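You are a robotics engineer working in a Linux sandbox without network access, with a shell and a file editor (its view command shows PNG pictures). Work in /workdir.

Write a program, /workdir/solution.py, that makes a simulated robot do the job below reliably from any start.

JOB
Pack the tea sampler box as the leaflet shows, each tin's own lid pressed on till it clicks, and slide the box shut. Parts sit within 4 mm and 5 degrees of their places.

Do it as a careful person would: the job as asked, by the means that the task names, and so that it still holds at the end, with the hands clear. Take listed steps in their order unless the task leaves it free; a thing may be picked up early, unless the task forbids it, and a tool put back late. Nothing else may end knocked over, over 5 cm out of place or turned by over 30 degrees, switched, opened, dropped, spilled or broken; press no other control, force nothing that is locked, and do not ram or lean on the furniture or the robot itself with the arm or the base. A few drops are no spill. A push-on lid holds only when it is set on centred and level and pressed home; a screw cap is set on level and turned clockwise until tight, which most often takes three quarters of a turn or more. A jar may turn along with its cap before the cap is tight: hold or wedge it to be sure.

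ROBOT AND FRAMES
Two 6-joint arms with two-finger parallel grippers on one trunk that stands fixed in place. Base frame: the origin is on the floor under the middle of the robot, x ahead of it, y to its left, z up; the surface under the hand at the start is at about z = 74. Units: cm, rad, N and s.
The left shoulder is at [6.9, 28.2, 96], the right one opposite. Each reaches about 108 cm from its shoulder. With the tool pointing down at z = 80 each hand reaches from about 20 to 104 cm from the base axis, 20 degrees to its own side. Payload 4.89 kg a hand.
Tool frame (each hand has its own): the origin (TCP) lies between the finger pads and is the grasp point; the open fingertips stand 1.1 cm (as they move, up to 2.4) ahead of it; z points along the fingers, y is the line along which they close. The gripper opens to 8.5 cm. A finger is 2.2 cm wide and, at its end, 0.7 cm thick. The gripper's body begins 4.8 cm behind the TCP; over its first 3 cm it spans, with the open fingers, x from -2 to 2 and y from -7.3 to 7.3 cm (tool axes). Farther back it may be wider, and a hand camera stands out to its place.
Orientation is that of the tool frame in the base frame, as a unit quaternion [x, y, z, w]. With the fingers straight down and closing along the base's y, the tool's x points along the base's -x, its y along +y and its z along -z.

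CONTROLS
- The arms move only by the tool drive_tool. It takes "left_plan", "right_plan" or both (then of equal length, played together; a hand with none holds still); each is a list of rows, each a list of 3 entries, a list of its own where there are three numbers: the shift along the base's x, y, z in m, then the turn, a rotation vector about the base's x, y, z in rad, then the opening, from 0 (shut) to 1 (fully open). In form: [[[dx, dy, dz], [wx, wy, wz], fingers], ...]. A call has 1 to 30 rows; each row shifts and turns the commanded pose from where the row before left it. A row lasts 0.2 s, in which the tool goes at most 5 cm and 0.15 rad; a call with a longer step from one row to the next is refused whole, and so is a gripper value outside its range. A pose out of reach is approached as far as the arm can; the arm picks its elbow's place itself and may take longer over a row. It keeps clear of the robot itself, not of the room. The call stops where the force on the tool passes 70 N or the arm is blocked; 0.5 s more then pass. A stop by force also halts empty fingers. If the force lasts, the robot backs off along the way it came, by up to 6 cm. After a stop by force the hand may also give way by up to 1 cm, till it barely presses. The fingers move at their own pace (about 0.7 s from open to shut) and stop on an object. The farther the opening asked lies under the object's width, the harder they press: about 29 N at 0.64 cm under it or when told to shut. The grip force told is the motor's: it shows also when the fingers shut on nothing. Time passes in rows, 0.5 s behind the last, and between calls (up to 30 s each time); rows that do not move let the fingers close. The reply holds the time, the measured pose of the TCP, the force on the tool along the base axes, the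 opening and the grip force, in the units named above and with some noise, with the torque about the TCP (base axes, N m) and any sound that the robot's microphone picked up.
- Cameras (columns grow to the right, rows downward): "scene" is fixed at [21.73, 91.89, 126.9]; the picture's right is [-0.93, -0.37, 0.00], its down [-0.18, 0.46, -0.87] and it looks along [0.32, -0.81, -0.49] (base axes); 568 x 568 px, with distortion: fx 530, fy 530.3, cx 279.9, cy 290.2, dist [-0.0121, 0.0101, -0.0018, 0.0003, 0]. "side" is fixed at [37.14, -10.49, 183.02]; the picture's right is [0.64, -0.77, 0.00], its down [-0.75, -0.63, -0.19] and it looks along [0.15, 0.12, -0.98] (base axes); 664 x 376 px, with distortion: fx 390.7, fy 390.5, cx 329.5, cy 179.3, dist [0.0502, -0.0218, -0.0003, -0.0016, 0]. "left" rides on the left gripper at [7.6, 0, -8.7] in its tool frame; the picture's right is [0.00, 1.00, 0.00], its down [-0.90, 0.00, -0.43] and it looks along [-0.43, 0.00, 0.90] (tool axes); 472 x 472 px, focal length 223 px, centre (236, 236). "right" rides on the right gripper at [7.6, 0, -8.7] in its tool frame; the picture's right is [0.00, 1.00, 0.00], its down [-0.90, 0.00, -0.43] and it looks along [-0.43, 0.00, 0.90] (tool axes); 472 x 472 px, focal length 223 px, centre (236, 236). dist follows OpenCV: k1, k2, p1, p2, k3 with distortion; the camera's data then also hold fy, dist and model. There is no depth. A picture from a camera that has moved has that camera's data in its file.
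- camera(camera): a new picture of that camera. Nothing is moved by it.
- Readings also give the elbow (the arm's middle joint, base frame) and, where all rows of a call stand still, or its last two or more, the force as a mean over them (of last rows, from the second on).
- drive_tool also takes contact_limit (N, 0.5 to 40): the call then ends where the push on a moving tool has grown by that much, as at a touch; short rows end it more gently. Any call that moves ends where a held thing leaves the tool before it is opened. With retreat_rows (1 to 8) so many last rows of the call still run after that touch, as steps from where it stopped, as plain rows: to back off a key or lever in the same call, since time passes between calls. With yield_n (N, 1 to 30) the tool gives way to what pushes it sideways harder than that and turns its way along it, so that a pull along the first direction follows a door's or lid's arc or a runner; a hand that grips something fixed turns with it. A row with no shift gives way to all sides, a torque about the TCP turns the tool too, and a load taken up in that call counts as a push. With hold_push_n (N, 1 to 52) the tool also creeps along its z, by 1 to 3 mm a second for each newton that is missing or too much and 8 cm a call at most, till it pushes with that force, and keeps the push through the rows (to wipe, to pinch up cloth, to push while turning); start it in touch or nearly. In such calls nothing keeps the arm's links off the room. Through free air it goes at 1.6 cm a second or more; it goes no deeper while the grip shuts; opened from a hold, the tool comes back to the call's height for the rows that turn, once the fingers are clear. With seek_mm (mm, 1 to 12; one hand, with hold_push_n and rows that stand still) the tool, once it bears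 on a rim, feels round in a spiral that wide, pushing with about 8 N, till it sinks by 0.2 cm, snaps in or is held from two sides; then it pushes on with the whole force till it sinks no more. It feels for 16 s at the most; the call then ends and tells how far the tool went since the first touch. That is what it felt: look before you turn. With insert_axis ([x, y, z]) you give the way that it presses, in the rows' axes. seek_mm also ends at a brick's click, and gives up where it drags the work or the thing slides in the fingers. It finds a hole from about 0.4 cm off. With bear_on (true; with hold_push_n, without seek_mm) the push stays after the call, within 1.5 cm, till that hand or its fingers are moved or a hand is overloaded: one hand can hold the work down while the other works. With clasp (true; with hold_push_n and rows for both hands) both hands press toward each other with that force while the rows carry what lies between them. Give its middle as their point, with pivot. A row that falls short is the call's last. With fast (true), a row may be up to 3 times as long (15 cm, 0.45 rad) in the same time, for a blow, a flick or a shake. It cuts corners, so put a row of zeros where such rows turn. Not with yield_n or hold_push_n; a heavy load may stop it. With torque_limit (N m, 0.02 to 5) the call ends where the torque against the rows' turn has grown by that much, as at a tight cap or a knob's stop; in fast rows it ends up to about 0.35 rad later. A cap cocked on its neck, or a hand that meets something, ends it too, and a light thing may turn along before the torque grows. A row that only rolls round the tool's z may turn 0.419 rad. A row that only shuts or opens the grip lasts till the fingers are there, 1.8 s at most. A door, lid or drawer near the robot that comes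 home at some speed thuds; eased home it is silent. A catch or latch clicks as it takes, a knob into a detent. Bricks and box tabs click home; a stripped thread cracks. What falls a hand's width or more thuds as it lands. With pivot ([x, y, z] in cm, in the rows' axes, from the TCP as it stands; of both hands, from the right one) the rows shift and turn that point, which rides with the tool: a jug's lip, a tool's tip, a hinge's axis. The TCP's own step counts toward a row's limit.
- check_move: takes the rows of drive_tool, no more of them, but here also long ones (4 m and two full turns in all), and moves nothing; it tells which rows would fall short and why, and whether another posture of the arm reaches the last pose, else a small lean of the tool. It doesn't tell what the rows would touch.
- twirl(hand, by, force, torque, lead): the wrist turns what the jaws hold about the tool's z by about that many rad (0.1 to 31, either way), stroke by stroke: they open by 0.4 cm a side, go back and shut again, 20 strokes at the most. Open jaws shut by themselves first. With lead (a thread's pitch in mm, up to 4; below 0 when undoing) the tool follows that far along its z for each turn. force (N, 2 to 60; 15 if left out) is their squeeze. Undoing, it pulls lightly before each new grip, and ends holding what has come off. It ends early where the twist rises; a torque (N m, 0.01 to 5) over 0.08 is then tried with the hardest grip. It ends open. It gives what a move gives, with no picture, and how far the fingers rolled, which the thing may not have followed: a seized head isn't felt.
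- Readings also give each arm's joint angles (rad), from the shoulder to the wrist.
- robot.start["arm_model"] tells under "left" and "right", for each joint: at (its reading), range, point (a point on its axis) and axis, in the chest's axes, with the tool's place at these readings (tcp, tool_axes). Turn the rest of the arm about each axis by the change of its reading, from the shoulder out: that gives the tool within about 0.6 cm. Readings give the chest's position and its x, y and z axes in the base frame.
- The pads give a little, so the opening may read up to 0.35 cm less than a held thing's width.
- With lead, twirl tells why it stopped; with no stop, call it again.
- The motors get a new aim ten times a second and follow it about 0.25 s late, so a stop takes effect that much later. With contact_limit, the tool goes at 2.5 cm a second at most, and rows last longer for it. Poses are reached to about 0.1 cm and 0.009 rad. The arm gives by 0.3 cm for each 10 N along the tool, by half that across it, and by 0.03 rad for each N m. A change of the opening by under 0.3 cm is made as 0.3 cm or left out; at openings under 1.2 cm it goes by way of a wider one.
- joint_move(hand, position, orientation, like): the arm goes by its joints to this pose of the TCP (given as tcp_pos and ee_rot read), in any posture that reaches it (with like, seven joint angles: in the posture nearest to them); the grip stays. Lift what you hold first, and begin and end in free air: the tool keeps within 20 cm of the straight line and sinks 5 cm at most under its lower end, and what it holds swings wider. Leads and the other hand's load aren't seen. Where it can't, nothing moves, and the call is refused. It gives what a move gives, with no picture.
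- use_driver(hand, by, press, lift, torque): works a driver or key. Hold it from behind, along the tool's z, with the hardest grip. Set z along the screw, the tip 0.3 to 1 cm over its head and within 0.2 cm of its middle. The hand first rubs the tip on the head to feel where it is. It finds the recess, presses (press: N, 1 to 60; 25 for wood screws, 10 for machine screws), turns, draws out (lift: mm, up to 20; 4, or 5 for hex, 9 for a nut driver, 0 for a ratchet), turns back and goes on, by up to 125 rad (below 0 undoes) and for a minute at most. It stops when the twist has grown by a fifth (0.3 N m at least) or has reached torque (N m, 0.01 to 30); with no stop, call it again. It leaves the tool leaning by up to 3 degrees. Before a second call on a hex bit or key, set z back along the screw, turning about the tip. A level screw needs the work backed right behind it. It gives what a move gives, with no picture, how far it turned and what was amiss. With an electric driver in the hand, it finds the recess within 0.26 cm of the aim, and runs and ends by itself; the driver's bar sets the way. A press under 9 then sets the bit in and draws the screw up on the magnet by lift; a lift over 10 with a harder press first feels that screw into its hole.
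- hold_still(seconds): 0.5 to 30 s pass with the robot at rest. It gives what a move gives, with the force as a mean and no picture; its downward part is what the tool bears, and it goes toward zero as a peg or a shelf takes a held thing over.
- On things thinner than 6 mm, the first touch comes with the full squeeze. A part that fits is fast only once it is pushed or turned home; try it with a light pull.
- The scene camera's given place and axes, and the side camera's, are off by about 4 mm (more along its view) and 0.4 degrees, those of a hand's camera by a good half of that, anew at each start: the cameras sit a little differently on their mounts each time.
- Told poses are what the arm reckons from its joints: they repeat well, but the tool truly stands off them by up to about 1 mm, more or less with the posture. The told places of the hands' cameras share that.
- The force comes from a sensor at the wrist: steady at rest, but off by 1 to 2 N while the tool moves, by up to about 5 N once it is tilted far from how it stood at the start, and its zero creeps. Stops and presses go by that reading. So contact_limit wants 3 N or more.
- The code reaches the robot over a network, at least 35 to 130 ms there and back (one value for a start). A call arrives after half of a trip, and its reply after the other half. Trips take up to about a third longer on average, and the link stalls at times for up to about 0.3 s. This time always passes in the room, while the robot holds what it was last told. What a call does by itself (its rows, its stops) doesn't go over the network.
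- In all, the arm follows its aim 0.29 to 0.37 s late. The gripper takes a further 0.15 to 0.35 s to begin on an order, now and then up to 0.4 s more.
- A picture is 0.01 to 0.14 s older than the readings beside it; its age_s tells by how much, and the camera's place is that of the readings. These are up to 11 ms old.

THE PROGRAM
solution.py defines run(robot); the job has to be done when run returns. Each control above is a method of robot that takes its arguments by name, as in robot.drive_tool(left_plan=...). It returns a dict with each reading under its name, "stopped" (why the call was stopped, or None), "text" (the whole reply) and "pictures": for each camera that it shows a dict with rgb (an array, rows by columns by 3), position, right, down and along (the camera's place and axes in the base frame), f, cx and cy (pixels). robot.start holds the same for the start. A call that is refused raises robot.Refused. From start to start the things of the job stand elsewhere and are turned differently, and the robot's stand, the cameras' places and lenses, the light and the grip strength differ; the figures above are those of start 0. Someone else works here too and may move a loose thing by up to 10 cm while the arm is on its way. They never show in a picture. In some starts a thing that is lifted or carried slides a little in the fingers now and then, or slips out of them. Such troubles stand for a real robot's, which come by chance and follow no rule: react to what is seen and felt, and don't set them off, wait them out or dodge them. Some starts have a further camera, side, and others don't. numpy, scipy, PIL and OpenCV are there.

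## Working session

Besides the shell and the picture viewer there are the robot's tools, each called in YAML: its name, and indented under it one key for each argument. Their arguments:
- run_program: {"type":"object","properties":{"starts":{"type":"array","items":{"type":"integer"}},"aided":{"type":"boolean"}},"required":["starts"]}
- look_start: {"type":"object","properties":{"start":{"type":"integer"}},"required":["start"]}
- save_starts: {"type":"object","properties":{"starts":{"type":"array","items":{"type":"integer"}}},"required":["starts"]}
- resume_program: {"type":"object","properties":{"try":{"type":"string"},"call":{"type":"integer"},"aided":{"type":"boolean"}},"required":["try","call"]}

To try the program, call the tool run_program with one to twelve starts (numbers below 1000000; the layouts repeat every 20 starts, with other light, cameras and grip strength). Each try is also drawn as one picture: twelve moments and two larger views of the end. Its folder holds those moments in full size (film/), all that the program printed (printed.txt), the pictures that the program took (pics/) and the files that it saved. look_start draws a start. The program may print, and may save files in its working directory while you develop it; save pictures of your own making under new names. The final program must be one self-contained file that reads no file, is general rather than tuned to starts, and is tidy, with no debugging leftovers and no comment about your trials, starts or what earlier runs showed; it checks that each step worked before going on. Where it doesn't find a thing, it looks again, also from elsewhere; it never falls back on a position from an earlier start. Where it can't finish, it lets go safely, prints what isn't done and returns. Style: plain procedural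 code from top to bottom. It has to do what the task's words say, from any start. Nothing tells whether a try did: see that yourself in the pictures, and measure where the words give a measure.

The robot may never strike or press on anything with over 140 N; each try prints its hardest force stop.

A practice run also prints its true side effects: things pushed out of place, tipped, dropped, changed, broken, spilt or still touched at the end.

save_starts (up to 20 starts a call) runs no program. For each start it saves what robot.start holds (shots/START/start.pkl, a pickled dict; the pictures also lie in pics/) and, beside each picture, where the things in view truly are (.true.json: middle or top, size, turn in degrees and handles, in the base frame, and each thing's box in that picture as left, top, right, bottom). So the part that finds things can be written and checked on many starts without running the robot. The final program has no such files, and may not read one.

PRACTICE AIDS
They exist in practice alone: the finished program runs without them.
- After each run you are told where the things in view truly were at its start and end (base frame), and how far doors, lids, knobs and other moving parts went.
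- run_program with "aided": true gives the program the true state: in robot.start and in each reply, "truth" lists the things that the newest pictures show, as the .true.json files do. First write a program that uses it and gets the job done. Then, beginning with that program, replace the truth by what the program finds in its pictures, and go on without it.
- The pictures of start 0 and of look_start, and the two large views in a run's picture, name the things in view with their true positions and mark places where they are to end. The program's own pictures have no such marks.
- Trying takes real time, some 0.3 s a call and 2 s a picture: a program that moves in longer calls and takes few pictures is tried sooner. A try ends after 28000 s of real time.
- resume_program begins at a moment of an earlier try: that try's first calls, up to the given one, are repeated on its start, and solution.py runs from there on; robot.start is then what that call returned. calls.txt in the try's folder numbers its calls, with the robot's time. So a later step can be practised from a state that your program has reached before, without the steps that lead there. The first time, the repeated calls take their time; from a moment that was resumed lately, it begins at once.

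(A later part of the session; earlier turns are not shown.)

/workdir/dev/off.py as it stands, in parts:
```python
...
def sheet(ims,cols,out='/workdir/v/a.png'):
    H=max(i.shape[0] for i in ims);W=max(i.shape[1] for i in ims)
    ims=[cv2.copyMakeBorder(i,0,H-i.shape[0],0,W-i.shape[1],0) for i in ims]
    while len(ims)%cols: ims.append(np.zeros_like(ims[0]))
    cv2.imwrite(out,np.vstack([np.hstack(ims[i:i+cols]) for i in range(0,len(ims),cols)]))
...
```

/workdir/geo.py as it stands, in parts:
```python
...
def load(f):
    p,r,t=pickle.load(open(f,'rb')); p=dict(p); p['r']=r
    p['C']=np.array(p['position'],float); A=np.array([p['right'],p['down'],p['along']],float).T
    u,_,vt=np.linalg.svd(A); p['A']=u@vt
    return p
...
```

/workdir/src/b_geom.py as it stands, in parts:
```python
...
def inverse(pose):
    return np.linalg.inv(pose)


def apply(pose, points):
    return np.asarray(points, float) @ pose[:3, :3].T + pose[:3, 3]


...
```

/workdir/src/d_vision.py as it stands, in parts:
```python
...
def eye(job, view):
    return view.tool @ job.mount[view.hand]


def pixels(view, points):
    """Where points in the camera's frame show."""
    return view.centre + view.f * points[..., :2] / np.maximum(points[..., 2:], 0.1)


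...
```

run_program:
  starts: [94,95,96,97,98,99,41,200,201,202,203,204]
  aided: true

```text
start 94: the program ran to its end; ended at 770 s after 500 calls; force stops 0; side effects: none; picture: runs/054_start94/film.png
truly, at the start (base frame, cm): sampler box middle [61.6, -10.9, 77.1], turned -85.0 degrees; long divider middle [55.0, -39.0, 76.4], turned -81.0 degrees; short divider middle [43.2, -40.9, 76.4], turned -81.0 degrees; short divider middle [47.1, -40.3, 76.4], turned -81.0 degrees; short divider middle [51.1, -39.6, 76.4], turned -81.0 degrees; rooibos tin middle [70.2, 10.7, 75.9], turned 72.0 degrees; mint tin middle [49.7, 19.4, 75.9], turned 9.0 degrees; hibiscus tin middle [51.7, 6.4, 75.9], turned 111.0 degrees; blue pea tin middle [66.7, 33.0, 75.9], turned -137.0 degrees; fennel tin middle [48.2, 28.5, 75.9], turned -6.0 degrees; cacao tin middle [61.3, 9.4, 75.9], turned -162.0 degrees; caddy scoop middle [56.4, -26.7, 74.9], turned -87.0 degrees; sliding lid middle [45.6, -10.0, 74.9], turned 88.0 degrees; rooibos lid middle [47.0, 39.6, 74.6], turned -73.0 degrees; mint lid middle [43.6, 7.5, 74.6], turned -90.0 degrees; hibiscus lid middle [41.0, 20.4, 74.6], turned 128.0 degrees
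truly, at the end (base frame, cm): sampler box middle [61.6, -10.4, 77.1], turned -85.0 degrees; long divider middle [61.4, -8.7, 76.4], turned -85.0 degrees; short divider middle [62.2, -16.7, 76.4], turned 5.0 degrees; short divider middle [61.6, -10.9, 76.4], turned 5.0 degrees; short divider middle [61.1, -5.1, 76.4], turned 5.0 degrees; rooibos tin middle [63.8, -2.1, 76.5], turned 120.0 degrees; mint tin middle [64.2, -7.6, 76.5], turned 13.0 degrees; hibiscus tin middle [64.7, -13.6, 76.5], turned 117.0 degrees; blue pea tin middle [57.9, -2.3, 76.5], turned -173.0 degrees; fennel tin middle [58.5, -8.2, 76.5], turned -3.0 degrees; cacao tin middle [59.1, -14.1, 76.5], turned -157.0 degrees; caddy scoop middle [62.5, -19.7, 75.5], turned -85.0 degrees; sliding lid middle [61.6, -10.6, 80.1], turned -85.0 degrees; rooibos lid middle [63.8, -2.1, 78.2], turned -26.0 degrees; mint lid middle [64.2, -7.6, 78.2], turned 6.0 degrees; hibiscus lid middle [64.7, -13.6, 78.2], turned 133.0 degrees
The box is packed and shut.
calls 500 clock 769.5
off:

start 95: the program ran to its end; ended at 824 s after 515 calls; force stops 0; side effects: none; picture: runs/054_start95/film.png
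truly, at the start (base frame, cm): sampler box middle [65.0, -12.0, 77.1], turned -86.0 degrees; long divider middle [63.6, -42.5, 76.4], turned -105.0 degrees; short divider middle [52.0, -39.3, 76.4], turned -105.0 degrees; short divider middle [55.9, -40.4, 76.4], turned -105.0 degrees; short divider middle [59.8, -41.4, 76.4], turned -105.0 degrees; rooibos tin middle [78.4, 13.8, 75.9], turned -129.0 degrees; mint tin middle [58.7, 14.6, 75.9], turned -112.0 degrees; hibiscus tin middle [70.0, 11.4, 75.9], turned -112.0 degrees; blue pea tin middle [66.5, 26.1, 75.9], turned 99.0 degrees; fennel tin middle [84.6, 24.3, 75.9], turned -127.0 degrees; cacao tin middle [79.8, -0.5, 75.9], turned -59.0 degrees; caddy scoop middle [70.7, -32.9, 74.9], turned 14.0 degrees; sliding lid middle [49.2, -15.3, 74.9], turned 87.0 degrees; rooibos lid middle [57.6, 29.0, 74.6], turned 83.0 degrees; mint lid middle [51.9, 4.6, 74.6], turned -57.0 degrees; hibiscus lid middle [50.2, 19.2, 74.6], turned 65.0 degrees
truly, at the end (base frame, cm): sampler box middle [65.0, -11.7, 77.1], turned -86.0 degrees; long divider middle [64.8, -10.0, 76.4], turned -86.0 degrees; short divider middle [65.5, -18.0, 76.4], turned -176.0 degrees; short divider middle [65.0, -12.3, 76.4], turned -176.0 degrees; short divider middle [64.5, -6.5, 76.4], turned -176.0 degrees; rooibos tin middle [67.3, -3.5, 76.5], turned -83.0 degrees; mint tin middle [67.8, -9.2, 76.5], turned -112.0 degrees; hibiscus tin middle [68.2, -15.0, 76.5], turned -110.0 degrees; blue pea tin middle [61.5, -3.7, 76.5], turned 60.0 degrees; fennel tin middle [62.0, -9.7, 76.5], turned -123.0 degrees; cacao tin middle [62.4, -15.4, 76.5], turned -58.0 degrees; caddy scoop middle [65.6, -21.0, 75.5], turned -88.0 degrees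; sliding lid middle [64.9, -11.9, 80.1], turned -86.0 degrees; rooibos lid middle [67.3, -3.5, 78.2], turned 129.0 degrees; mint lid middle [67.8, -9.2, 78.2], turned -52.0 degrees; hibiscus lid middle [68.2, -15.0, 78.2], turned 71.0 degrees
The box is packed and shut.
calls 515 clock 823.8
off:

start 96: the program ran to its end; ended at 1069 s after 700 calls; force stops 0; side effects: none; picture: runs/054_start96/film.png
truly, at the start (base frame, cm): sampler box middle [60.1, 3.7, 77.1], turned -90.0 degrees; long divider middle [52.2, -22.7, 76.4], turned -81.0 degrees; short divider middle [40.4, -24.5, 76.4], turned -81.0 degrees; short divider middle [44.3, -23.8, 76.4], turned -81.0 degrees; short divider middle [48.3, -23.2, 76.4], turned -81.0 degrees; rooibos tin middle [62.7, 34.7, 75.9], turned -51.0 degrees; mint tin middle [77.1, 34.3, 75.9], turned -53.0 degrees; hibiscus tin middle [76.4, 44.0, 75.9], turned -64.0 degrees; blue pea tin middle [53.5, 44.6, 75.9], turned -91.0 degrees; fennel tin middle [57.9, 52.6, 75.9], turned -119.0 degrees; cacao tin middle [62.7, 26.2, 75.9], turned -73.0 degrees; caddy scoop middle [63.6, -20.6, 74.9], turned 113.0 degrees; sliding lid middle [42.0, 5.0, 74.9], turned -90.0 degrees; rooibos lid middle [49.2, 51.3, 74.6], turned 175.0 degrees; mint lid middle [41.3, 23.2, 74.6], turned -6.0 degrees; hibiscus lid middle [40.4, 40.8, 74.6], turned -160.0 degrees
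truly, at the end (base frame, cm): sampler box middle [60.3, 4.3, 77.1], turned -90.0 degrees; long divider middle [60.3, 6.0, 76.4], turned -90.0 degrees; short divider middle [60.3, -2.0, 76.4], turned 0.0 degrees; short divider middle [60.2, 3.8, 76.4], turned 0.0 degrees; short divider middle [60.3, 9.6, 76.4], turned 0.0 degrees; rooibos tin middle [63.3, 12.6, 76.5], turned -7.0 degrees; mint tin middle [63.3, 6.7, 76.5], turned -53.0 degrees; hibiscus tin middle [63.2, 0.8, 76.5], turned -64.0 degrees; blue pea tin middle [57.4, 12.7, 76.5], turned -142.0 degrees; fennel tin middle [57.4, 6.8, 76.5], turned -118.0 degrees; cacao tin middle [57.5, 1.0, 76.5], turned -86.0 degrees; caddy scoop middle [60.3, -5.0, 75.5], turned -90.0 degrees; sliding lid middle [60.2, 4.1, 80.1], turned -90.0 degrees; rooibos lid middle [63.3, 12.6, 78.2], turned -141.0 degrees; mint lid middle [63.3, 6.7, 78.2], turned -5.0 degrees; hibiscus lid middle [63.2, 0.8, 78.2], turned -160.0 degrees
Trying again: the blue pea tin slipped out of the fingers.
Trying again: the cacao tin is not where it was.
Trying again: the cacao cap is not seen in its place.
The box is packed and shut.
calls 700 clock 1069.2
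off:

start 97: the program ran to its end; ended at 981 s after 598 calls; force stops 0; side effects: none; picture: runs/054_start97/film.png
truly, at the start (base frame, cm): sampler box middle [61.4, 5.9, 77.1], turned -89.0 degrees; long divider middle [47.8, -31.9, 76.4], turned -95.0 degrees; short divider middle [35.9, -30.7, 76.4], turned -95.0 degrees; short divider middle [39.9, -31.1, 76.4], turned -95.0 degrees; short divider middle [43.8, -31.4, 76.4], turned -95.0 degrees; rooibos tin middle [45.8, 42.7, 75.9], turned 165.0 degrees; mint tin middle [36.9, 30.7, 75.9], turned 37.0 degrees; hibiscus tin middle [66.7, 45.8, 75.9], turned 147.0 degrees; blue pea tin middle [54.5, 32.7, 75.9], turned -110.0 degrees; fennel tin middle [55.4, 24.8, 75.9], turned 175.0 degrees; cacao tin middle [47.3, 24.8, 75.9], turned 54.0 degrees; caddy scoop middle [48.9, -18.7, 74.9], turned -74.0 degrees; sliding lid middle [39.4, 3.5, 74.9], turned -23.0 degrees; rooibos lid middle [57.3, 44.0, 74.6], turned 107.0 degrees; mint lid middle [37.0, 21.9, 74.6], turned 109.0 degrees; hibiscus lid middle [30.0, 50.7, 74.6], turned 79.0 degrees
truly, at the end (base frame, cm): sampler box middle [61.4, 6.5, 77.1], turned -89.0 degrees; long divider middle [61.3, 8.2, 76.4], turned -89.0 degrees; short divider middle [61.4, 0.2, 76.4], turned -179.0 degrees; short divider middle [61.4, 6.0, 76.4], turned -179.0 degrees; short divider middle [61.2, 11.8, 76.4], turned -179.0 degrees; rooibos tin middle [64.3, 14.8, 76.5], turned -150.0 degrees; mint tin middle [64.4, 9.0, 76.5], turned 38.0 degrees; hibiscus tin middle [64.4, 3.2, 76.5], turned 149.0 degrees; blue pea tin middle [58.4, 14.7, 76.5], turned 118.0 degrees; fennel tin middle [58.5, 9.1, 76.5], turned 173.0 degrees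; cacao tin middle [58.6, 3.1, 76.5], turned 27.0 degrees; caddy scoop middle [61.5, -2.7, 75.5], turned -91.0 degrees; sliding lid middle [61.3, 6.3, 80.1], turned -89.0 degrees; rooibos lid middle [64.3, 14.8, 78.2], turned 150.0 degrees; mint lid middle [64.4, 9.0, 78.2], turned 109.0 degrees; hibiscus lid middle [64.4, 3.2, 78.2], turned 79.0 degrees
Trying again: the cacao tin slipped out of the fingers.
The box is packed and shut.
calls 598 clock 981.0
off: fentin 0.25

start 98: the program ran to its end; ended at 849 s after 507 calls; force stops 0; side effects: none; picture: runs/054_start98/film.png
truly, at the start (base frame, cm): sampler box middle [57.3, -5.9, 77.1], turned 91.0 degrees; long divider middle [49.4, -35.4, 76.4], turned -90.0 degrees; short divider middle [37.4, -35.4, 76.4], turned -90.0 degrees; short divider middle [41.4, -35.4, 76.4], turned -90.0 degrees; short divider middle [45.4, -35.4, 76.4], turned -90.0 degrees; rooibos tin middle [49.5, 19.6, 75.9], turned -74.0 degrees; mint tin middle [83.7, 20.5, 75.9], turned 1.0 degrees; hibiscus tin middle [52.9, 38.5, 75.9], turned -84.0 degrees; blue pea tin middle [69.6, 4.5, 75.9], turned 114.0 degrees; fennel tin middle [37.4, 16.6, 75.9], turned -173.0 degrees; cacao tin middle [61.3, 18.1, 75.9], turned 163.0 degrees; caddy scoop middle [63.7, -26.2, 74.9], turned 81.0 degrees; sliding lid middle [39.5, -13.9, 74.9], turned 83.0 degrees; rooibos lid middle [54.5, 10.6, 74.6], turned -103.0 degrees; mint lid middle [35.5, 3.0, 74.6], turned -169.0 degrees; hibiscus lid middle [60.2, 28.5, 74.6], turned -106.0 degrees
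truly, at the end (base frame, cm): sampler box middle [57.5, -6.2, 77.1], turned 91.0 degrees; long divider middle [57.6, -7.9, 76.4], turned 91.0 degrees; short divider middle [57.4, 0.1, 76.4], turned 1.0 degrees; short divider middle [57.5, -5.7, 76.4], turned 1.0 degrees; short divider middle [57.6, -11.5, 76.4], turned 1.0 degrees; rooibos tin middle [54.5, -14.7, 76.5], turned -34.0 degrees; mint tin middle [54.8, -8.8, 76.5], turned 2.0 degrees; hibiscus tin middle [54.7, -2.9, 76.5], turned -81.0 degrees; blue pea tin middle [60.7, -14.5, 76.5], turned 74.0 degrees; fennel tin middle [60.6, -8.7, 76.5], turned -171.0 degrees; cacao tin middle [60.4, -2.8, 76.5], turned 164.0 degrees; caddy scoop middle [57.4, 3.1, 75.5], turned 91.0 degrees; sliding lid middle [57.4, -6.0, 80.1], turned 91.0 degrees; rooibos lid middle [54.5, -14.7, 78.2], turned 27.0 degrees; mint lid middle [54.8, -8.8, 78.2], turned -78.0 degrees; hibiscus lid middle [54.7, -2.9, 78.2], turned -104.0 degrees
The box is packed and shut.
calls 507 clock 849.0
off: rootin 0.35 roolid 0.35

start 99: the program ran to its end; ended at 1000 s after 626 calls; force stops 0; side effects: none; picture: runs/054_start99/film.png
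truly, at the start (base frame, cm): sampler box middle [67.3, 0.5, 77.1], turned -83.0 degrees; long divider middle [59.5, -27.4, 76.4], turned -115.0 degrees; short divider middle [48.7, -22.1, 76.4], turned -115.0 degrees; short divider middle [52.3, -23.9, 76.4], turned -115.0 degrees; short divider middle [55.9, -25.6, 76.4], turned -115.0 degrees; rooibos tin middle [67.0, 27.3, 75.9], turned 12.0 degrees; mint tin middle [57.6, 28.5, 75.9], turned 58.0 degrees; hibiscus tin middle [54.0, 50.9, 75.9], turned -13.0 degrees; blue pea tin middle [69.1, 34.3, 75.9], turned -100.0 degrees; fennel tin middle [85.0, 21.1, 75.9], turned 57.0 degrees; cacao tin middle [48.4, 18.9, 75.9], turned -12.0 degrees; caddy scoop middle [70.8, -29.4, 74.9], turned -144.0 degrees; sliding lid middle [46.1, 0.1, 74.9], turned -97.0 degrees; rooibos lid middle [40.9, 45.2, 74.6], turned -68.0 degrees; mint lid middle [57.6, 40.2, 74.6], turned 113.0 degrees; hibiscus lid middle [45.5, 26.5, 74.6], turned 58.0 degrees
truly, at the end (base frame, cm): sampler box middle [67.2, 1.0, 77.1], turned -83.0 degrees; long divider middle [66.9, 2.7, 76.4], turned -83.0 degrees; short divider middle [67.9, -5.2, 76.4], turned -173.0 degrees; short divider middle [67.2, 0.5, 76.4], turned -173.0 degrees; short divider middle [66.5, 6.2, 76.4], turned -172.0 degrees; rooibos tin middle [69.1, 9.5, 76.5], turned 60.0 degrees; mint tin middle [70.0, 3.9, 76.5], turned 35.0 degrees; hibiscus tin middle [70.6, -2.0, 76.5], turned -3.0 degrees; blue pea tin middle [63.4, 8.8, 76.5], turned -134.0 degrees; fennel tin middle [64.0, 2.9, 76.5], turned 66.0 degrees; cacao tin middle [64.7, -2.8, 76.5], turned -2.0 degrees; caddy scoop middle [68.4, -8.1, 75.5], turned -83.0 degrees; sliding lid middle [67.2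, 0.8, 80.1], turned -83.0 degrees; rooibos lid middle [69.1, 9.5, 78.2], turned -66.0 degrees; mint lid middle [70.0, 3.9, 78.2], turned 121.0 degrees; hibiscus lid middle [70.6, -2.0, 78.2], turned 64.0 degrees
Trying again: the mint tin slipped out of the fingers.
Trying again: the fingers missed the rooibos cap.
The box is packed and shut.
calls 626 clock 999.8
off: mintin 0.27 minlid 0.27

start 41: the program ran to its end; ended at 1064 s after 656 calls; force stops 0; side effects: none; picture: runs/054_start41/film.png
truly, at the start (base frame, cm): sampler box middle [73.3, -10.3, 77.1], turned -14.0 degrees; long divider middle [66.0, -30.6, 76.4], turned -75.0 degrees; short divider middle [54.4, -33.6, 76.4], turned -75.0 degrees; short divider middle [58.3, -32.6, 76.4], turned -75.0 degrees; short divider middle [62.1, -31.5, 76.4], turned -75.0 degrees; rooibos tin middle [78.6, 4.5, 75.9], turned -28.0 degrees; mint tin middle [71.1, 37.4, 75.9], turned 148.0 degrees; hibiscus tin middle [68.6, 5.1, 75.9], turned 153.0 degrees; blue pea tin middle [93.9, 21.8, 75.9], turned 131.0 degrees; fennel tin middle [61.7, 26.0, 75.9], turned -144.0 degrees; cacao tin middle [83.5, 16.7, 75.9], turned -36.0 degrees; caddy scoop middle [81.0, -29.1, 74.9], turned -94.0 degrees; sliding lid middle [50.3, -8.0, 74.9], turned -85.0 degrees; rooibos lid middle [49.9, 24.6, 74.6], turned 159.0 degrees; mint lid middle [75.9, 23.3, 74.6], turned -90.0 degrees; hibiscus lid middle [46.1, 15.1, 74.6], turned -159.0 degrees
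truly, at the end (base frame, cm): sampler box middle [73.1, -10.2, 77.1], turned -73.0 degrees; long divider middle [72.7, -8.7, 76.4], turned -73.0 degrees; short divider middle [74.9, -16.3, 76.4], turned 17.0 degrees; short divider middle [73.3, -10.7, 76.4], turned 17.0 degrees; short divider middle [71.6, -5.2, 76.4], turned 17.0 degrees; rooibos tin middle [73.7, -1.6, 76.5], turned -147.0 degrees; mint tin middle [75.3, -6.9, 76.5], turned 167.0 degrees; hibiscus tin middle [77.1, -12.7, 76.5], turned 67.0 degrees; blue pea tin middle [68.0, -3.2, 76.5], turned -33.0 degrees; fennel tin middle [69.8, -8.9, 76.5], turned -128.0 degrees; cacao tin middle [71.4, -14.4, 76.5], turned -11.0 degrees; caddy scoop middle [75.8, -19.1, 75.5], turned -73.0 degrees; sliding lid middle [73.2, -10.4, 80.1], turned -73.0 degrees; rooibos lid middle [73.7, -1.6, 78.2], turned -142.0 degrees; mint lid middle [75.3, -6.9, 78.2], turned -74.0 degrees; hibiscus lid middle [77.1, -12.7, 78.2], turned -142.0 degrees
Trying again: the fingers missed the hibiscus tin.
Trying again: the sliding lid slipped out of the fingers.
The box is packed and shut.
calls 656 clock 1063.6
off: hibtin 0.25 hiblid 0.25

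start 200: the program ran to its end; ended at 929 s after 581 calls; force stops 0; side effects: none; picture: runs/054_start200/film.png
truly, at the start (base frame, cm): sampler box middle [62.8, 6.7, 77.1], turned -89.0 degrees; long divider middle [57.3, -24.5, 76.4], turned -92.0 degrees; short divider middle [45.3, -23.9, 76.4], turned -92.0 degrees; short divider middle [49.3, -24.1, 76.4], turned -92.0 degrees; short divider middle [53.3, -24.2, 76.4], turned -92.0 degrees; rooibos tin middle [66.4, 31.2, 75.9], turned -167.0 degrees; mint tin middle [58.8, 24.6, 75.9], turned 95.0 degrees; hibiscus tin middle [76.0, 7.2, 75.9], turned 117.0 degrees; blue pea tin middle [73.5, 23.3, 75.9], turned -38.0 degrees; fennel tin middle [58.8, 33.3, 75.9], turned -58.0 degrees; cacao tin middle [81.4, 33.3, 75.9], turned -127.0 degrees; caddy scoop middle [69.8, -12.2, 74.9], turned 135.0 degrees; sliding lid middle [44.1, 8.8, 74.9], turned -90.0 degrees; rooibos lid middle [76.7, 43.8, 74.6], turned 2.0 degrees; mint lid middle [41.2, 31.0, 74.6], turned 12.0 degrees; hibiscus lid middle [46.0, 50.3, 74.6], turned 15.0 degrees
truly, at the end (base frame, cm): sampler box middle [62.8, 7.0, 77.1], turned -89.0 degrees; long divider middle [62.8, 8.7, 76.4], turned -89.0 degrees; short divider middle [62.9, 0.7, 76.4], turned -179.0 degrees; short divider middle [62.9, 6.5, 76.4], turned 1.0 degrees; short divider middle [62.7, 12.3, 76.4], turned -179.0 degrees; rooibos tin middle [65.6, 15.0, 76.5], turned -125.0 degrees; mint tin middle [65.7, 9.4, 76.5], turned 98.0 degrees; hibiscus tin middle [65.8, 3.5, 76.5], turned 119.0 degrees; blue pea tin middle [59.8, 15.3, 76.5], turned -80.0 degrees; fennel tin middle [59.8, 9.4, 76.5], turned -60.0 degrees; cacao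 tin middle [60.0, 3.5, 76.5], turned -126.0 degrees; caddy scoop middle [63.0, -2.2, 75.5], turned -88.0 degrees; sliding lid middle [62.8, 6.8, 80.1], turned -89.0 degrees; rooibos lid middle [65.6, 15.0, 78.2], turned 46.0 degrees; mint lid middle [65.7, 9.4, 78.2], turned 13.0 degrees; hibiscus lid middle [65.8, 3.5, 78.2], turned 16.0 degrees
Trying again: the second short divider slipped out of the fingers.
The box is packed and shut.
calls 581 clock 929.5
off: rootin 0.25 roolid 0.25

start 201: the program ran to its end; ended at 2249 s after 1400 calls; force stops 0; side effects: none; picture: runs/054_start201/film.png
truly, at the start (base frame, cm): sampler box middle [73.3, -10.3, 77.1], turned -14.0 degrees; long divider middle [66.0, -30.6, 76.4], turned -75.0 degrees; short divider middle [54.4, -33.6, 76.4], turned -75.0 degrees; short divider middle [58.3, -32.6, 76.4], turned -75.0 degrees; short divider middle [62.1, -31.5, 76.4], turned -75.0 degrees; rooibos tin middle [78.6, 4.5, 75.9], turned -28.0 degrees; mint tin middle [71.1, 37.4, 75.9], turned 148.0 degrees; hibiscus tin middle [68.6, 5.1, 75.9], turned 153.0 degrees; blue pea tin middle [93.9, 21.8, 75.9], turned 131.0 degrees; fennel tin middle [61.7, 26.0, 75.9], turned -144.0 degrees; cacao tin middle [83.5, 16.7, 75.9], turned -36.0 degrees; caddy scoop middle [81.0, -29.1, 74.9], turned -94.0 degrees; sliding lid middle [50.3, -8.0, 74.9], turned -85.0 degrees; rooibos lid middle [49.9, 24.6, 74.6], turned 159.0 degrees; mint lid middle [75.9, 23.3, 74.6], turned -90.0 degrees; hibiscus lid middle [46.1, 15.1, 74.6], turned -159.0 degrees
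truly, at the end (base frame, cm): sampler box middle [73.2, -10.1, 77.1], turned -73.0 degrees; long divider middle [72.7, -8.5, 76.4], turned -73.0 degrees; short divider middle [75.1, -16.2, 76.4], turned 17.0 degrees; short divider middle [73.3, -10.6, 76.4], turned 17.0 degrees; short divider middle [71.6, -5.1, 76.4], turned 17.0 degrees; rooibos tin middle [73.5, -1.5, 76.5], turned -147.0 degrees; mint tin middle [75.2, -7.0, 76.5], turned -10.0 degrees; hibiscus tin middle [77.1, -12.4, 76.5], turned 80.0 degrees; blue pea tin middle [68.0, -3.1, 76.5], turned -33.0 degrees; fennel tin middle [69.8, -8.6, 76.5], turned -127.0 degrees; cacao tin middle [71.5, -14.3, 76.5], turned -18.0 degrees; caddy scoop middle [77.8, -22.4, 75.2], turned 14.0 degrees; sliding lid middle [50.3, -8.0, 74.9], turned -85.0 degrees; rooibos lid middle [73.5, -1.5, 78.2], turned -142.0 degrees; mint lid middle [75.2, -7.0, 78.2], turned -74.0 degrees; hibiscus lid middle [77.1, -12.4, 78.2], turned -141.0 degrees
Trying again: the scoop slipped out of the fingers.
Trying again: the fingers missed the scoop.
Trying again: the fingers cannot get at the scoop.
Trying again: the fingers missed the scoop.
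Trying again: the fingers missed the scoop.
Trying again: the fingers cannot get at the scoop.
Trying again: the fingers missed the scoop.
Trying again: the fingers cannot get at the scoop.
^^^^^
KeyboardInterrupt: too many calls

calls 1401 clock 2248.9
off:

start 202: the program ran to its end; ended at 842 s after 552 calls; force stops 0; side effects: none; picture: runs/054_start202/film.png
truly, at the start (base frame, cm): sampler box middle [62.1, -3.2, 77.1], turned -91.0 degrees; long divider middle [52.8, -33.6, 76.4], turned -100.0 degrees; short divider middle [41.0, -31.5, 76.4], turned -100.0 degrees; short divider middle [44.9, -32.2, 76.4], turned -100.0 degrees; short divider middle [48.9, -32.8, 76.4], turned -100.0 degrees; rooibos tin middle [63.0, 20.2, 75.9], turned -47.0 degrees; mint tin middle [73.7, 24.8, 75.9], turned 90.0 degrees; hibiscus tin middle [74.4, 4.9, 75.9], turned 38.0 degrees; blue pea tin middle [62.1, 30.2, 75.9], turned -59.0 degrees; fennel tin middle [82.1, 25.1, 75.9], turned -3.0 degrees; cacao tin middle [46.1, 16.7, 75.9], turned 70.0 degrees; caddy scoop middle [63.9, -22.2, 74.9], turned 115.0 degrees; sliding lid middle [46.1, -7.4, 74.9], turned -83.0 degrees; rooibos lid middle [49.4, 28.5, 74.6], turned -80.0 degrees; mint lid middle [38.2, 16.7, 74.6], turned -111.0 degrees; hibiscus lid middle [38.7, 24.7, 74.6], turned 123.0 degrees
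truly, at the end (base frame, cm): sampler box middle [62.2, -2.8, 77.1], turned -92.0 degrees; long divider middle [62.2, -1.1, 76.4], turned -92.0 degrees; short divider middle [62.0, -9.0, 76.4], turned 178.0 degrees; short divider middle [62.2, -3.3, 76.4], turned 179.0 degrees; short divider middle [62.4, 2.5, 76.4], turned 178.0 degrees; rooibos tin middle [65.4, 5.2, 76.5], turned -6.0 degrees; mint tin middle [65.3, -0.4, 76.5], turned 87.0 degrees; hibiscus tin middle [65.1, -6.3, 76.5], turned 61.0 degrees; blue pea tin middle [59.7, 5.4, 76.5], turned -107.0 degrees; fennel tin middle [59.4, -0.3, 76.5], turned -6.0 degrees; cacao tin middle [59.3, -6.1, 76.5], turned 67.0 degrees; caddy scoop middle [62.0, -12.1, 75.5], turned -91.0 degrees; sliding lid middle [62.1, -2.9, 80.1], turned -92.0 degrees; rooibos lid middle [65.4, 5.2, 78.2], turned -39.0 degrees; mint lid middle [65.3, -0.4, 78.2], turned -24.0 degrees; hibiscus lid middle [65.1, -6.3, 78.2], turned 123.0 degrees
Trying again: the hibiscus tin is not where it was.
The box is packed and shut.
calls 552 clock 842.4
off:

start 203: the program ran to its end; ended at 815 s after 543 calls; force stops 0; side effects: none; picture: runs/054_start203/film.png
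truly, at the start (base frame, cm): sampler box middle [55.8, -9.6, 77.1], turned -88.0 degrees; long divider middle [50.2, -41.7, 76.4], turned -106.0 degrees; short divider middle [38.7, -38.3, 76.4], turned -106.0 degrees; short divider middle [42.6, -39.4, 76.4], turned -106.0 degrees; short divider middle [46.4, -40.5, 76.4], turned -106.0 degrees; rooibos tin middle [41.5, 40.3, 75.9], turned 97.0 degrees; mint tin middle [54.5, 27.0, 75.9], turned -78.0 degrees; hibiscus tin middle [61.7, 13.5, 75.9], turned -80.0 degrees; blue pea tin middle [57.1, 41.1, 75.9], turned -57.0 degrees; fennel tin middle [68.3, -4.9, 75.9], turned -20.0 degrees; cacao tin middle [69.9, 6.9, 75.9], turned -33.0 degrees; caddy scoop middle [67.9, -39.4, 74.9], turned 31.0 degrees; sliding lid middle [38.4, -8.3, 74.9], turned -87.0 degrees; rooibos lid middle [46.0, 29.5, 74.6], turned -136.0 degrees; mint lid middle [36.1, 11.1, 74.6], turned 160.0 degrees; hibiscus lid middle [53.6, 7.5, 74.6], turned 33.0 degrees
truly, at the end (base frame, cm): sampler box middle [55.7, -9.2, 77.1], turned -88.0 degrees; long divider middle [55.6, -7.4, 76.4], turned -88.0 degrees; short divider middle [56.0, -15.4, 76.4], turned 2.0 degrees; short divider middle [55.7, -9.7, 76.4], turned 3.0 degrees; short divider middle [55.4, -3.8, 76.4], turned 2.0 degrees; rooibos tin middle [58.2, -0.9, 76.5], turned 144.0 degrees; mint tin middle [58.4, -6.7, 76.5], turned -78.0 degrees; hibiscus tin middle [58.7, -12.6, 76.5], turned -79.0 degrees; blue pea tin middle [52.5, -1.2, 76.5], turned -99.0 degrees; fennel tin middle [52.6, -7.0, 76.5], turned -19.0 degrees; cacao tin middle [52.9, -12.7, 76.5], turned -29.0 degrees; caddy scoop middle [56.0, -18.4, 75.5], turned -89.0 degrees; sliding lid middle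 [55.7, -9.3, 80.1], turned -88.0 degrees; rooibos lid middle [58.2, -0.9, 78.2], turned -88.0 degrees; mint lid middle [58.4, -6.7, 78.2], turned 159.0 degrees; hibiscus lid middle [58.7, -12.6, 78.2], turned 127.0 degrees
The box is packed and shut.
calls 543 clock 815.4
off:

start 204: the program ran to its end; ended at 863 s after 502 calls; force stops 0; side effects: none; picture: runs/054_start204/film.png
truly, at the start (base frame, cm): sampler box middle [63.6, -4.2, 77.1], turned 84.0 degrees; long divider middle [52.4, -38.8, 76.4], turned -117.0 degrees; short divider middle [41.8, -33.2, 76.4], turned -117.0 degrees; short divider middle [45.3, -35.1, 76.4], turned -117.0 degrees; short divider middle [48.9, -36.9, 76.4], turned -117.0 degrees; rooibos tin middle [63.3, 28.2, 75.9], turned 61.0 degrees; mint tin middle [67.2, 12.7, 75.9], turned 20.0 degrees; hibiscus tin middle [75.9, -10.7, 75.9], turned 0.0 degrees; blue pea tin middle [51.5, 8.0, 75.9], turned -118.0 degrees; fennel tin middle [80.3, 32.8, 75.9], turned 105.0 degrees; cacao tin middle [55.6, 36.3, 75.9], turned 132.0 degrees; caddy scoop middle [66.8, -25.1, 74.9], turned -166.0 degrees; sliding lid middle [44.5, -11.5, 74.9], turned -102.0 degrees; rooibos lid middle [50.4, 25.7, 74.6], turned -92.0 degrees; mint lid middle [43.7, 12.2, 74.6], turned -97.0 degrees; hibiscus lid middle [40.7, 19.5, 74.6], turned 4.0 degrees
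truly, at the end (base frame, cm): sampler box middle [63.6, -4.7, 77.1], turned 84.0 degrees; long divider middle [63.4, -6.4, 76.4], turned 84.0 degrees; short divider middle [64.2, 1.5, 76.4], turned 174.0 degrees; short divider middle [63.6, -4.2, 76.4], turned 174.0 degrees; short divider middle [63.0, -9.9, 76.4], turned 174.0 degrees; rooibos tin middle [59.9, -12.6, 76.5], turned 98.0 degrees; mint tin middle [60.7, -6.8, 76.5], turned 104.0 degrees; hibiscus tin middle [61.2, -1.1, 76.5], turned -6.0 degrees; blue pea tin middle [65.8, -13.2, 76.5], turned -166.0 degrees; fennel tin middle [66.3, -7.6, 76.5], turned 98.0 degrees; cacao tin middle [66.9, -1.7, 76.5], turned 128.0 degrees; caddy scoop middle [64.6, 4.6, 75.5], turned 84.0 degrees; sliding lid middle [63.6, -4.5, 80.1], turned 84.0 degrees; rooibos lid middle [59.9, -12.6, 78.2], turned -56.0 degrees; mint lid middle [60.7, -6.8, 78.2], turned -105.0 degrees; hibiscus lid middle [61.2, -1.1, 78.2], turned -3.0 degrees
The box is packed and shut.
calls 502 clock 863.2
off:
```

```bash
cd /workdir; sed -n "/pack \['scoop'\]/,\$p" runs/054_start201/log.txt | cut -c1-200 | grep -v "refind_box\|survey\|  box \[" | head -90; ls runs/054_start201/find*
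```

```text
#490 t=786 pack ['scoop']
  #493 TRUE cacao tin (0.12 0.05 z2.5 t0)
  #493 spot SCOOP 0.94 [ 0.07 -0.03  0.    0.    0.    0.4 ]
  #494 r lim 6.0 box[18.53 -0.1   5.61] F[0.5 0.8 0.1] w0.79  
  #496 r lim 5.0 box[18.54 -0.07  3.58] F[-0.1  0.6 -0.3] w0.79  
  #497 r fingers -0.45 -> 0.29 grip 38.2
  #498 r lim None box[ 8.27 -2.46 11.06] F[ 0.1 -0.1 -0.4] w0.0 row 9 (right hand): the held thing left the tool 
  #498 TROUBLE in put_in: the scoop slipped out of the fingers
#498 t=802 relocate ['scoop']
  #548 found 12s 0.35 base[ 77.84 -22.68  75.82] box[13.42  0.77  1.69] tilt 116 yaw -164
  #573 found 14s 0.30 base[ 77.81 -22.44  75.89] box[13.18  0.82  1.76] tilt 92 yaw -166
  drag 1s right at box[13.42  0.78  5.89] by box[1.26 4.08 0.  ]
  #578 r lim 4.0 box[13.39  0.75  4.97] F[0.5 0.  1.5] w0.0 row 20 (right hand): TOUCH 
  #580 r lim 15.0 box[14.67  4.9   4.81] F[-0.3 -0.7 -0.9] w0.0  
#581 t=943 relocate ['scoop']
  #631 found 12s 0.31 base[ 77.84 -22.64  75.13] box[13.39  0.79  1.01] tilt 84 yaw -167
  #658 found 12s 0.34 base[ 77.75 -22.4   75.78] box[13.15  0.76  1.65] tilt 88 yaw -166
  drag 3s right at box[13.15  0.76  5.65] by box[4.17 0.95 0.  ]
  #660 r lim 4.0 box[12.97  0.89  4.96] F[ 0.2 -0.6  1.3] w0.0 row 20 (right hand): TOUCH 
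  #662 r lim 15.0 box[17.26  1.84  4.8 ] F[-0.3  0.2 -0.2] w0.0  
#663 t=1084 relocate ['scoop']
  #713 found 11s 0.32 base[ 77.69 -22.33  75.05] box[13.05  0.73  0.92] tilt 180 yaw -168
  #740 found 11s 0.30 base[ 77.81 -22.38  75.8 ] box[13.12  0.85  1.67] tilt 88 yaw -166
  drag 2s None
  pinches 3 0s best 0.54 w1.45
#747 t=1217 fetch_askew ['scoop']
  check right_plan every row is in reach
  check left_plan every row is in reach
  handover 2s ease 0.54 w1.45 pinch at [-1.2   0.   -0.68] z [ 0. -0.  1.] meet [53.36 15.36 98.05]
  #752 r lim 6.0 box[13.11  1.8   7.58] F[-0.2 -0.4  0.8] w1.92 row 8 (right hand): TOUCH 
  #753 TROUBLE in fetch_askew: the fingers missed the scoop
#753 t=1229 relocate ['scoop']
  #803 found 11s 0.35 base[ 77.9  -22.6   75.84] box[13.36  0.85  1.71] tilt 113 yaw -164
  #830 found 10s 0.31 base[ 77.78 -22.44  75.76] box[13.17  0.79  1.64] tilt 96 yaw -165
  drag 1s right at box[13.36  0.86  5.83] by box[1.27 4.08 0.  ]
  #832 r lim 4.0 box[13.28  0.84  4.98] F[-0.6 -0.4  1.4] w0.0 row 20 (right hand): TOUCH 
  #834 r lim 15.0 box[14.56  4.94  4.75] F[ 0.  -0.4 -0.9] w0.0  
#835 t=1365 relocate ['scoop']
  #885 found 11s 0.35 base[ 77.83 -22.6   75.75] box[13.35  0.8   1.63] tilt 114 yaw -164
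  #912 found 10s 0.37 base[ 77.81 -22.41  75.79] box[13.16  0.81  1.66] tilt 95 yaw -165
  #912 TROUBLE in fetch: the fingers cannot get at the scoop
#912 t=1472 relocate ['scoop']
  #962 found 10s 0.30 base[ 77.9  -22.55  75.57] box[13.31  0.87  1.44] tilt 98 yaw -167
  #987 found 11s 0.29 base[ 77.8  -22.26  75.72] box[13.01  0.85  1.6 ] tilt 81 yaw -167
  #1014 found 10s 0.30 base[ 77.83 -22.39  75.89] box[13.13  0.87  1.76] tilt 88 yaw -166
  pinches 8 0s best -0.91 w1.2
#1014 t=1633 fetch_askew ['scoop']
  check right_plan every row is in reach
  check left_plan every row is in reach
  handover 4s ease -0.91 w1.2 pinch at [-2.3   1.52  0.85] z [-0.07 -1.   -0.  ] meet [54.08 15.36 84.1 ]
  #1019 r lim 6.0 box[13.54  3.19  7.51] F[ 0.  -1.3  0.5] w2.21 row 9 (right hand): TOUCH 
  #1020 TROUBLE in fetch_askew: the fingers missed the scoop
#1020 t=1656 relocate ['scoop']
  #1070 found 11s 0.30 base[ 77.83 -22.63  75.82] box[13.38  0.77  1.7 ] tilt 123 yaw -163
  #1097 found 10s 0.27 base[ 77.76 -22.25  75.73] box[12.99  0.83  1.6 ] tilt 80 yaw -166
  #1122 found 11s 0.31 base[ 77.79 -22.37  75.79] box[13.11  0.83  1.67] tilt 88 yaw -166
  pinches 7 0s best -2.52 w1.2
#1122 t=1806 fetch_askew ['scoop']
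  check right_plan every row is in reach
  check left_plan every row is in reach
  handover 4s ease -3.39 w1.2 pinch at [-4.45  2.19  0.85] z [ 0.29 -0.96  0.  ] meet [54.08 15.36 84.1 ]
  #1127 r lim 6.0 box[13.95  6.8   7.87] F[-0.8 -0.1  0.1] w2.21 row 9 (right hand): TOUCH 
  #1128 TROUBLE in fetch_askew: the fingers missed the scoop
#1128 t=1830 relocate ['scoop']
  #1182 found 10s 0.33 base[ 77.89 -22.57  75.83] box[13.34  0.85  1.7 ] tilt 111 yaw -165
  #1209 found 11s 0.28 base[ 77.75 -22.35  75.04] box[13.07  0.79  0.92] tilt 180 yaw -167
  #1209 TROUBLE in fetch: the fingers cannot get at the scoop
#1209 t=1940 relocate ['scoop']
  #1259 found 10s 0.29 base[ 77.8  -22.38  75.8 ] box[13.12  0.82  1.68] tilt 87 yaw -166
  #1284 found 11s 0.31 base[ 77.85 -22.36  75.83] box[13.12  0.88  1.71] tilt 88 yaw -166
  pinches 6 0s best -3.04 w1.2
#1291 t=2082 fetch_askew ['scoop']
  check right_plan every row is in reach
  check left_plan every row is in reach
  handover 2s ease -4.04 w1.2 pinch at [-2.24  2.02  0.85] z [-0.08 -1.   -0.  ] meet [53.55 15.55 84.09]
  #1296 r lim 6.0 box[13.47  3.15  7.49] F[-0.4 -1.1  1.3] w2.16 row 11 (right hand): TOUCH 
  #1297 TROUBLE in fetch_askew: the fingers missed the scoop
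#1297 t=2096 relocate ['scoop']
  #1347 found 11s 0.35 base[ 77.82 -22.41  75.78] box[13.15  0.83  1.65] tilt 97 yaw -165
  #1374 found 11s 0.33 base[ 77.81 -22.63  75.83] box[13.37  0.76  1.71] tilt 118 yaw -163
  #1374 TROUBLE in fetch: the fingers cannot get at the scoop
#1374 t=2204 relocate ['scoop']
runs/054_start201/find_1014.pkl
runs/054_start201/find_1070.pkl
runs/054_start201/find_1097.pkl
runs/054_start201/find_1122.pkl
runs/054_start201/find_1182.pkl
runs/054_start201/find_1209.pkl
runs/054_start201/find_1259.pkl
runs/054_start201/find_1284.pkl
runs/054_start201/find_1347.pkl
runs/054_start201/find_1374.pkl
runs/054_start201/find_548.pkl
runs/054_start201/find_573.pkl
runs/054_start201/find_631.pkl
runs/054_start201/find_658.pkl
runs/054_start201/find_713.pkl
runs/054_start201/find_740.pkl
runs/054_start201/find_803.pkl
runs/054_start201/find_830.pkl
runs/054_start201/find_885.pkl
runs/054_start201/find_912.pkl
runs/054_start201/find_962.pkl
runs/054_start201/find_987.pkl
```

```bash
cd /workdir && cat dev/show.py | head -40; ls dev; ls runs/054_start201/pics | sed -n '1,400p' | awk -F_ '$1>=525 && $1<=575' | grep png | tr '\n' ' '
```

```text
# show.py run call[,call...] [scale] : pictures with the fitted shapes
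exec(open('/workdir/dev/off.py').read())
d=glob.glob(f'/workdir/runs/{sys.argv[1]}*')[0]; F=pickle.load(open(d+'/fits.pkl','rb')) if os.path.exists(d+'/fits.pkl') else []
sc=float(sys.argv[3]) if len(sys.argv)>3 else 1.5
crop=tuple(map(int,sys.argv[4].split(','))) if len(sys.argv)>4 else (66,40,406,380)
ims=[]
cams=[int(l.split()[0]) for l in open(d+'/calls.txt') if l.strip().endswith('camera')]
files=sorted((f for f in glob.glob(d+'/pics/*.png') if not os.path.basename(f).startswith('000')),key=lambda f:int(os.path.basename(f).split('_')[0]))
PIC=dict(zip(cams[::-1],files[::-1]))
for c in map(int,sys.argv[2].split(',')):
    f=PIC[c]; h=f[:-4].split('_')[-1]; p=json.load(open(f[:-4]+'.json')); p['rgb']=cv2.imread(f)[:,:,::-1]
    L=[x for x in F if x[0]==c]; best={}
    for x in L:
        if x[2] in globals() and (x[2] not in best or x[5]>best[x[2]][5]): best[x[2]]=x
    job=blank_job(); job.told_mount[h]=L[0][8] if L else np.eye(4); job.mount[h]=L[0][7] if L else np.eye(4); job.now={h+'_gripper_width':L[0][6] if L else 8}
    job.robot=SimpleNamespace(camera=lambda camera:{'pictures':{h:p}}); v=take(job,h); v.rgb=p['rgb'].astype(np.float32)
    im=draw(job,v,[(globals()[k],x[4]) for k,x in best.items()],sc,crop); cv2.putText(im,str(c),(4,16),0,.55,(0,0,255),2); ims.append(im)
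sheet(ims,min(len(ims),int(os.environ.get('COLS',3))))
ed.py
exp.txt
finds.py
lg.sh
off.py
offs.py
scatter.py
show.py
sum.sh
trace.py
```

```bash
cd /workdir && cat dev/off.py; cat dev/finds.py; python3 - <<'E'
exec(open('/workdir/dev/off.py').read())
st,views,name,place=pickle.load(open('runs/054_start201/find_548.pkl','rb'))
job=SimpleNamespace(**st)
ims=[]
for v in views:
    c=pixels(v,apply(inverse(eye(job,v)),np.array([77.8,-22.4,75.2])))
    x,y=int(c[0]),int(c[1]); im=np.pad(v.rgb,((100,100),(100,100),(0,0)))[y+100-70:y+100+70,x+100-70:x+100+70]
    ims.append(cv2.resize(im[:,:,::-1].copy(),None,fx=2.4,fy=2.4,interpolation=cv2.INTER_CUBIC))
sheet(ims,4)
print([t for t in views[0].truth if 'scoop' in t['name']])
E
```

```text
# offline helpers: load the sources and turn saved pictures into views
import glob,pickle,json,sys,os
exec(''.join(open(f).read() for f in sorted(glob.glob('/workdir/src/*.py'))))
def blank_job():
    return SimpleNamespace(mount={},told_mount={},table={h:74. for h in HANDS},now={},box=None,leaflet=None,rack=None,lost=set(ORDER),packed={},grey={})
def pkl_view(job,f):
    p,r,t=pickle.load(open(f,'rb')); h='left' if '_left' in f else 'right'
    job.now=r
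    if h not in job.mount:
        job.told_mount[h]=inverse(tool_pose(job,h))@camera_pose(p); job.mount[h]=job.told_mount[h].copy()
    job.robot=SimpleNamespace(camera=lambda camera:{'pictures':{h:p}})
    v=take(job,h); v.truth=t; return v
def tpose(t,z=74.): return frame(t['centre'][0],t['centre'][1],z,t['yaw'])
def draw(job,view,items,scale=2,crop=None,gam=0.7):
    im=(255*(np.clip(view.rgb[:,:,::-1],0,255)/255)**gam).astype(np.uint8); x0,y0,x1,y1=crop or (0,0,472,400)
    im=cv2.resize(im[y0:y1,x0:x1],None,fx=scale,fy=scale,interpolation=cv2.INTER_CUBIC)
    for k,(th,pose) in enumerate(items):
        e=edges_in_sight(job,view,th,pose)
        for a in (pixels(view,apply(inverse(eye(job,view))@pose,e[:,:3]))-[x0,y0]+.5)*scale-.5:
            cv2.circle(im,(int(a[0]*4),int(a[1]*4)),3,[(0,255,0),(255,0,255),(255,255,0),(0,0,255)][k%4],-1,cv2.LINE_AA,2)
    return im
def sheet(ims,cols,out='/workdir/v/a.png'):
    H=max(i.shape[0] for i in ims);W=max(i.shape[1] for i in ims)
    ims=[cv2.copyMakeBorder(i,0,H-i.shape[0],0,W-i.shape[1],0) for i in ims]
    while len(ims)%cols: ims.append(np.zeros_like(ims[0]))
    cv2.imwrite(out,np.vstack([np.hstack(ims[i:i+cols]) for i in range(0,len(ims),cols)]))
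def survey_views(d):
    job=blank_job(); V=[pkl_view(job,f'{d}/ov_{h}{k}.pkl') for h in HANDS for k in range(3)]
    for h in HANDS: calibrate_on_fingers(job,h,[v for v in V if v.hand==h])
    T={}
    for v in V:
        for t in v.truth: T[(t['name'],tuple(t['centre']))]=t
    return job,V,list(T.values())
DIRS=sorted(glob.glob('/workdir/runs/00[456]_start*'),key=lambda d:d[-2:])
np.set_printoptions(linewidth=200,precision=3,suppress=True)
def run_views(run):
    """job, function call->view, fits"""
    d=glob.glob(f'/workdir/runs/{run}*')[0]; F=pickle.load(open(d+'/fits.pkl','rb'))
    cams=[int(l.split()[0]) for l in open(d+'/calls.txt') if l.strip().endswith('camera')]
    files=sorted((f for f in glob.glob(d+'/pics/*.png') if not os.path.basename(f).startswith('000')),key=lambda f:int(os.path.basename(f).split('_')[0]))
    PIC=dict(zip(cams[::-1],files[::-1]))
    st=pickle.load(open(max(glob.glob(d+'/state_*.pkl'),key=lambda f:int(f.split('_')[-1][:-4])),'rb'))
    job=SimpleNamespace(**st)
    def view(c,w=None):
        f=PIC[c]; h=f[:-4].split('_')[-1]; p=json.load(open(f[:-4]+'.json')); p['rgb']=cv2.imread(f)[:,:,::-1]
        job.now={h+'_gripper_width':w or next((x[6] for x in F if x[0]==c),8.53)}
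        job.robot=SimpleNamespace(camera=lambda camera:{'pictures':{h:p}}); return take(job,h)
    return job,view,F
exec(open('/workdir/dev/off.py').read())
import time
def load_find(f):
    st,views,name,place=pickle.load(open(f,'rb')); job=SimpleNamespace(**st)
    for v in views: v.rgb=v.rgb.astype(np.float32)
    key='short divider' if 'short' in name else name.replace(' cap',' lid').replace('scoop','caddy scoop')
    c=[t for v in views for t in (getattr(v,'truth',None) or []) if t['name']==key]
    others=[apply(p,PARTS[n].middle)[:2] for n,p in job.loose.items() if p is not None and n!=name and 'short' in n] if 'short' in name else []
    c=[t for t in c if all(np.hypot(*(np.array(t['centre'][:2])-o))>1.0 for o in others)] or c
    t=min(c,key=lambda t:np.hypot(*(np.array(t['centre'][:2])-place[:2,3]))) if c else None
    return job,views,name,place,t
def find_files(pat): return sorted(glob.glob(f'/workdir/runs/{pat}*/find_*.pkl'),key=lambda f:(os.path.dirname(f),int(f.split('_')[-1][:-4])))
def tag(f): return f.split('/')[-2][:3]+'/'+f.split('/')[-2].split('start')[1]+'/'+f.split('_')[-1][:-4]
MID={'tin':(0,0,1.95),'lid':(0,0,.9)}
def errs(name,pose,t):
    if pose is None or t is None: return None
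    p=PARTS[name]; c=apply(pose,MID.get(p.kind,p.middle))
    return round(float(np.linalg.norm(c-t['centre'])),2), round(float(tilt_of(pose)-t.get('tilt',0)))
def tile(job,v,name,pose,point,text,half=None,size=260):
    half=half or {'long':110,'short':75,'lid':135,'scoop':65}.get(PARTS[name].kind,48)
    x,y=pixels(v,apply(inverse(eye(job,v)),point)).astype(int); x=int(np.clip(x,half,472-half)); y=int(np.clip(y,half,472-half))
    im=draw(job,v,[] if pose is None else [(PARTS[name].whole,pose)],size/2/half,(x-half,y-half,x+half,y+half))
    cv2.putText(im,text,(2,12),0,.42,(0,0,255),1); return im
[{'name': 'caddy scoop', 'centre': [77.8, -22.5, 75.2], 'size': [2.6, 9.6, 1.8], 'yaw': 14.0, 'tilt': 90, 'foot_top_z': [73.4, 77.1]}]
```

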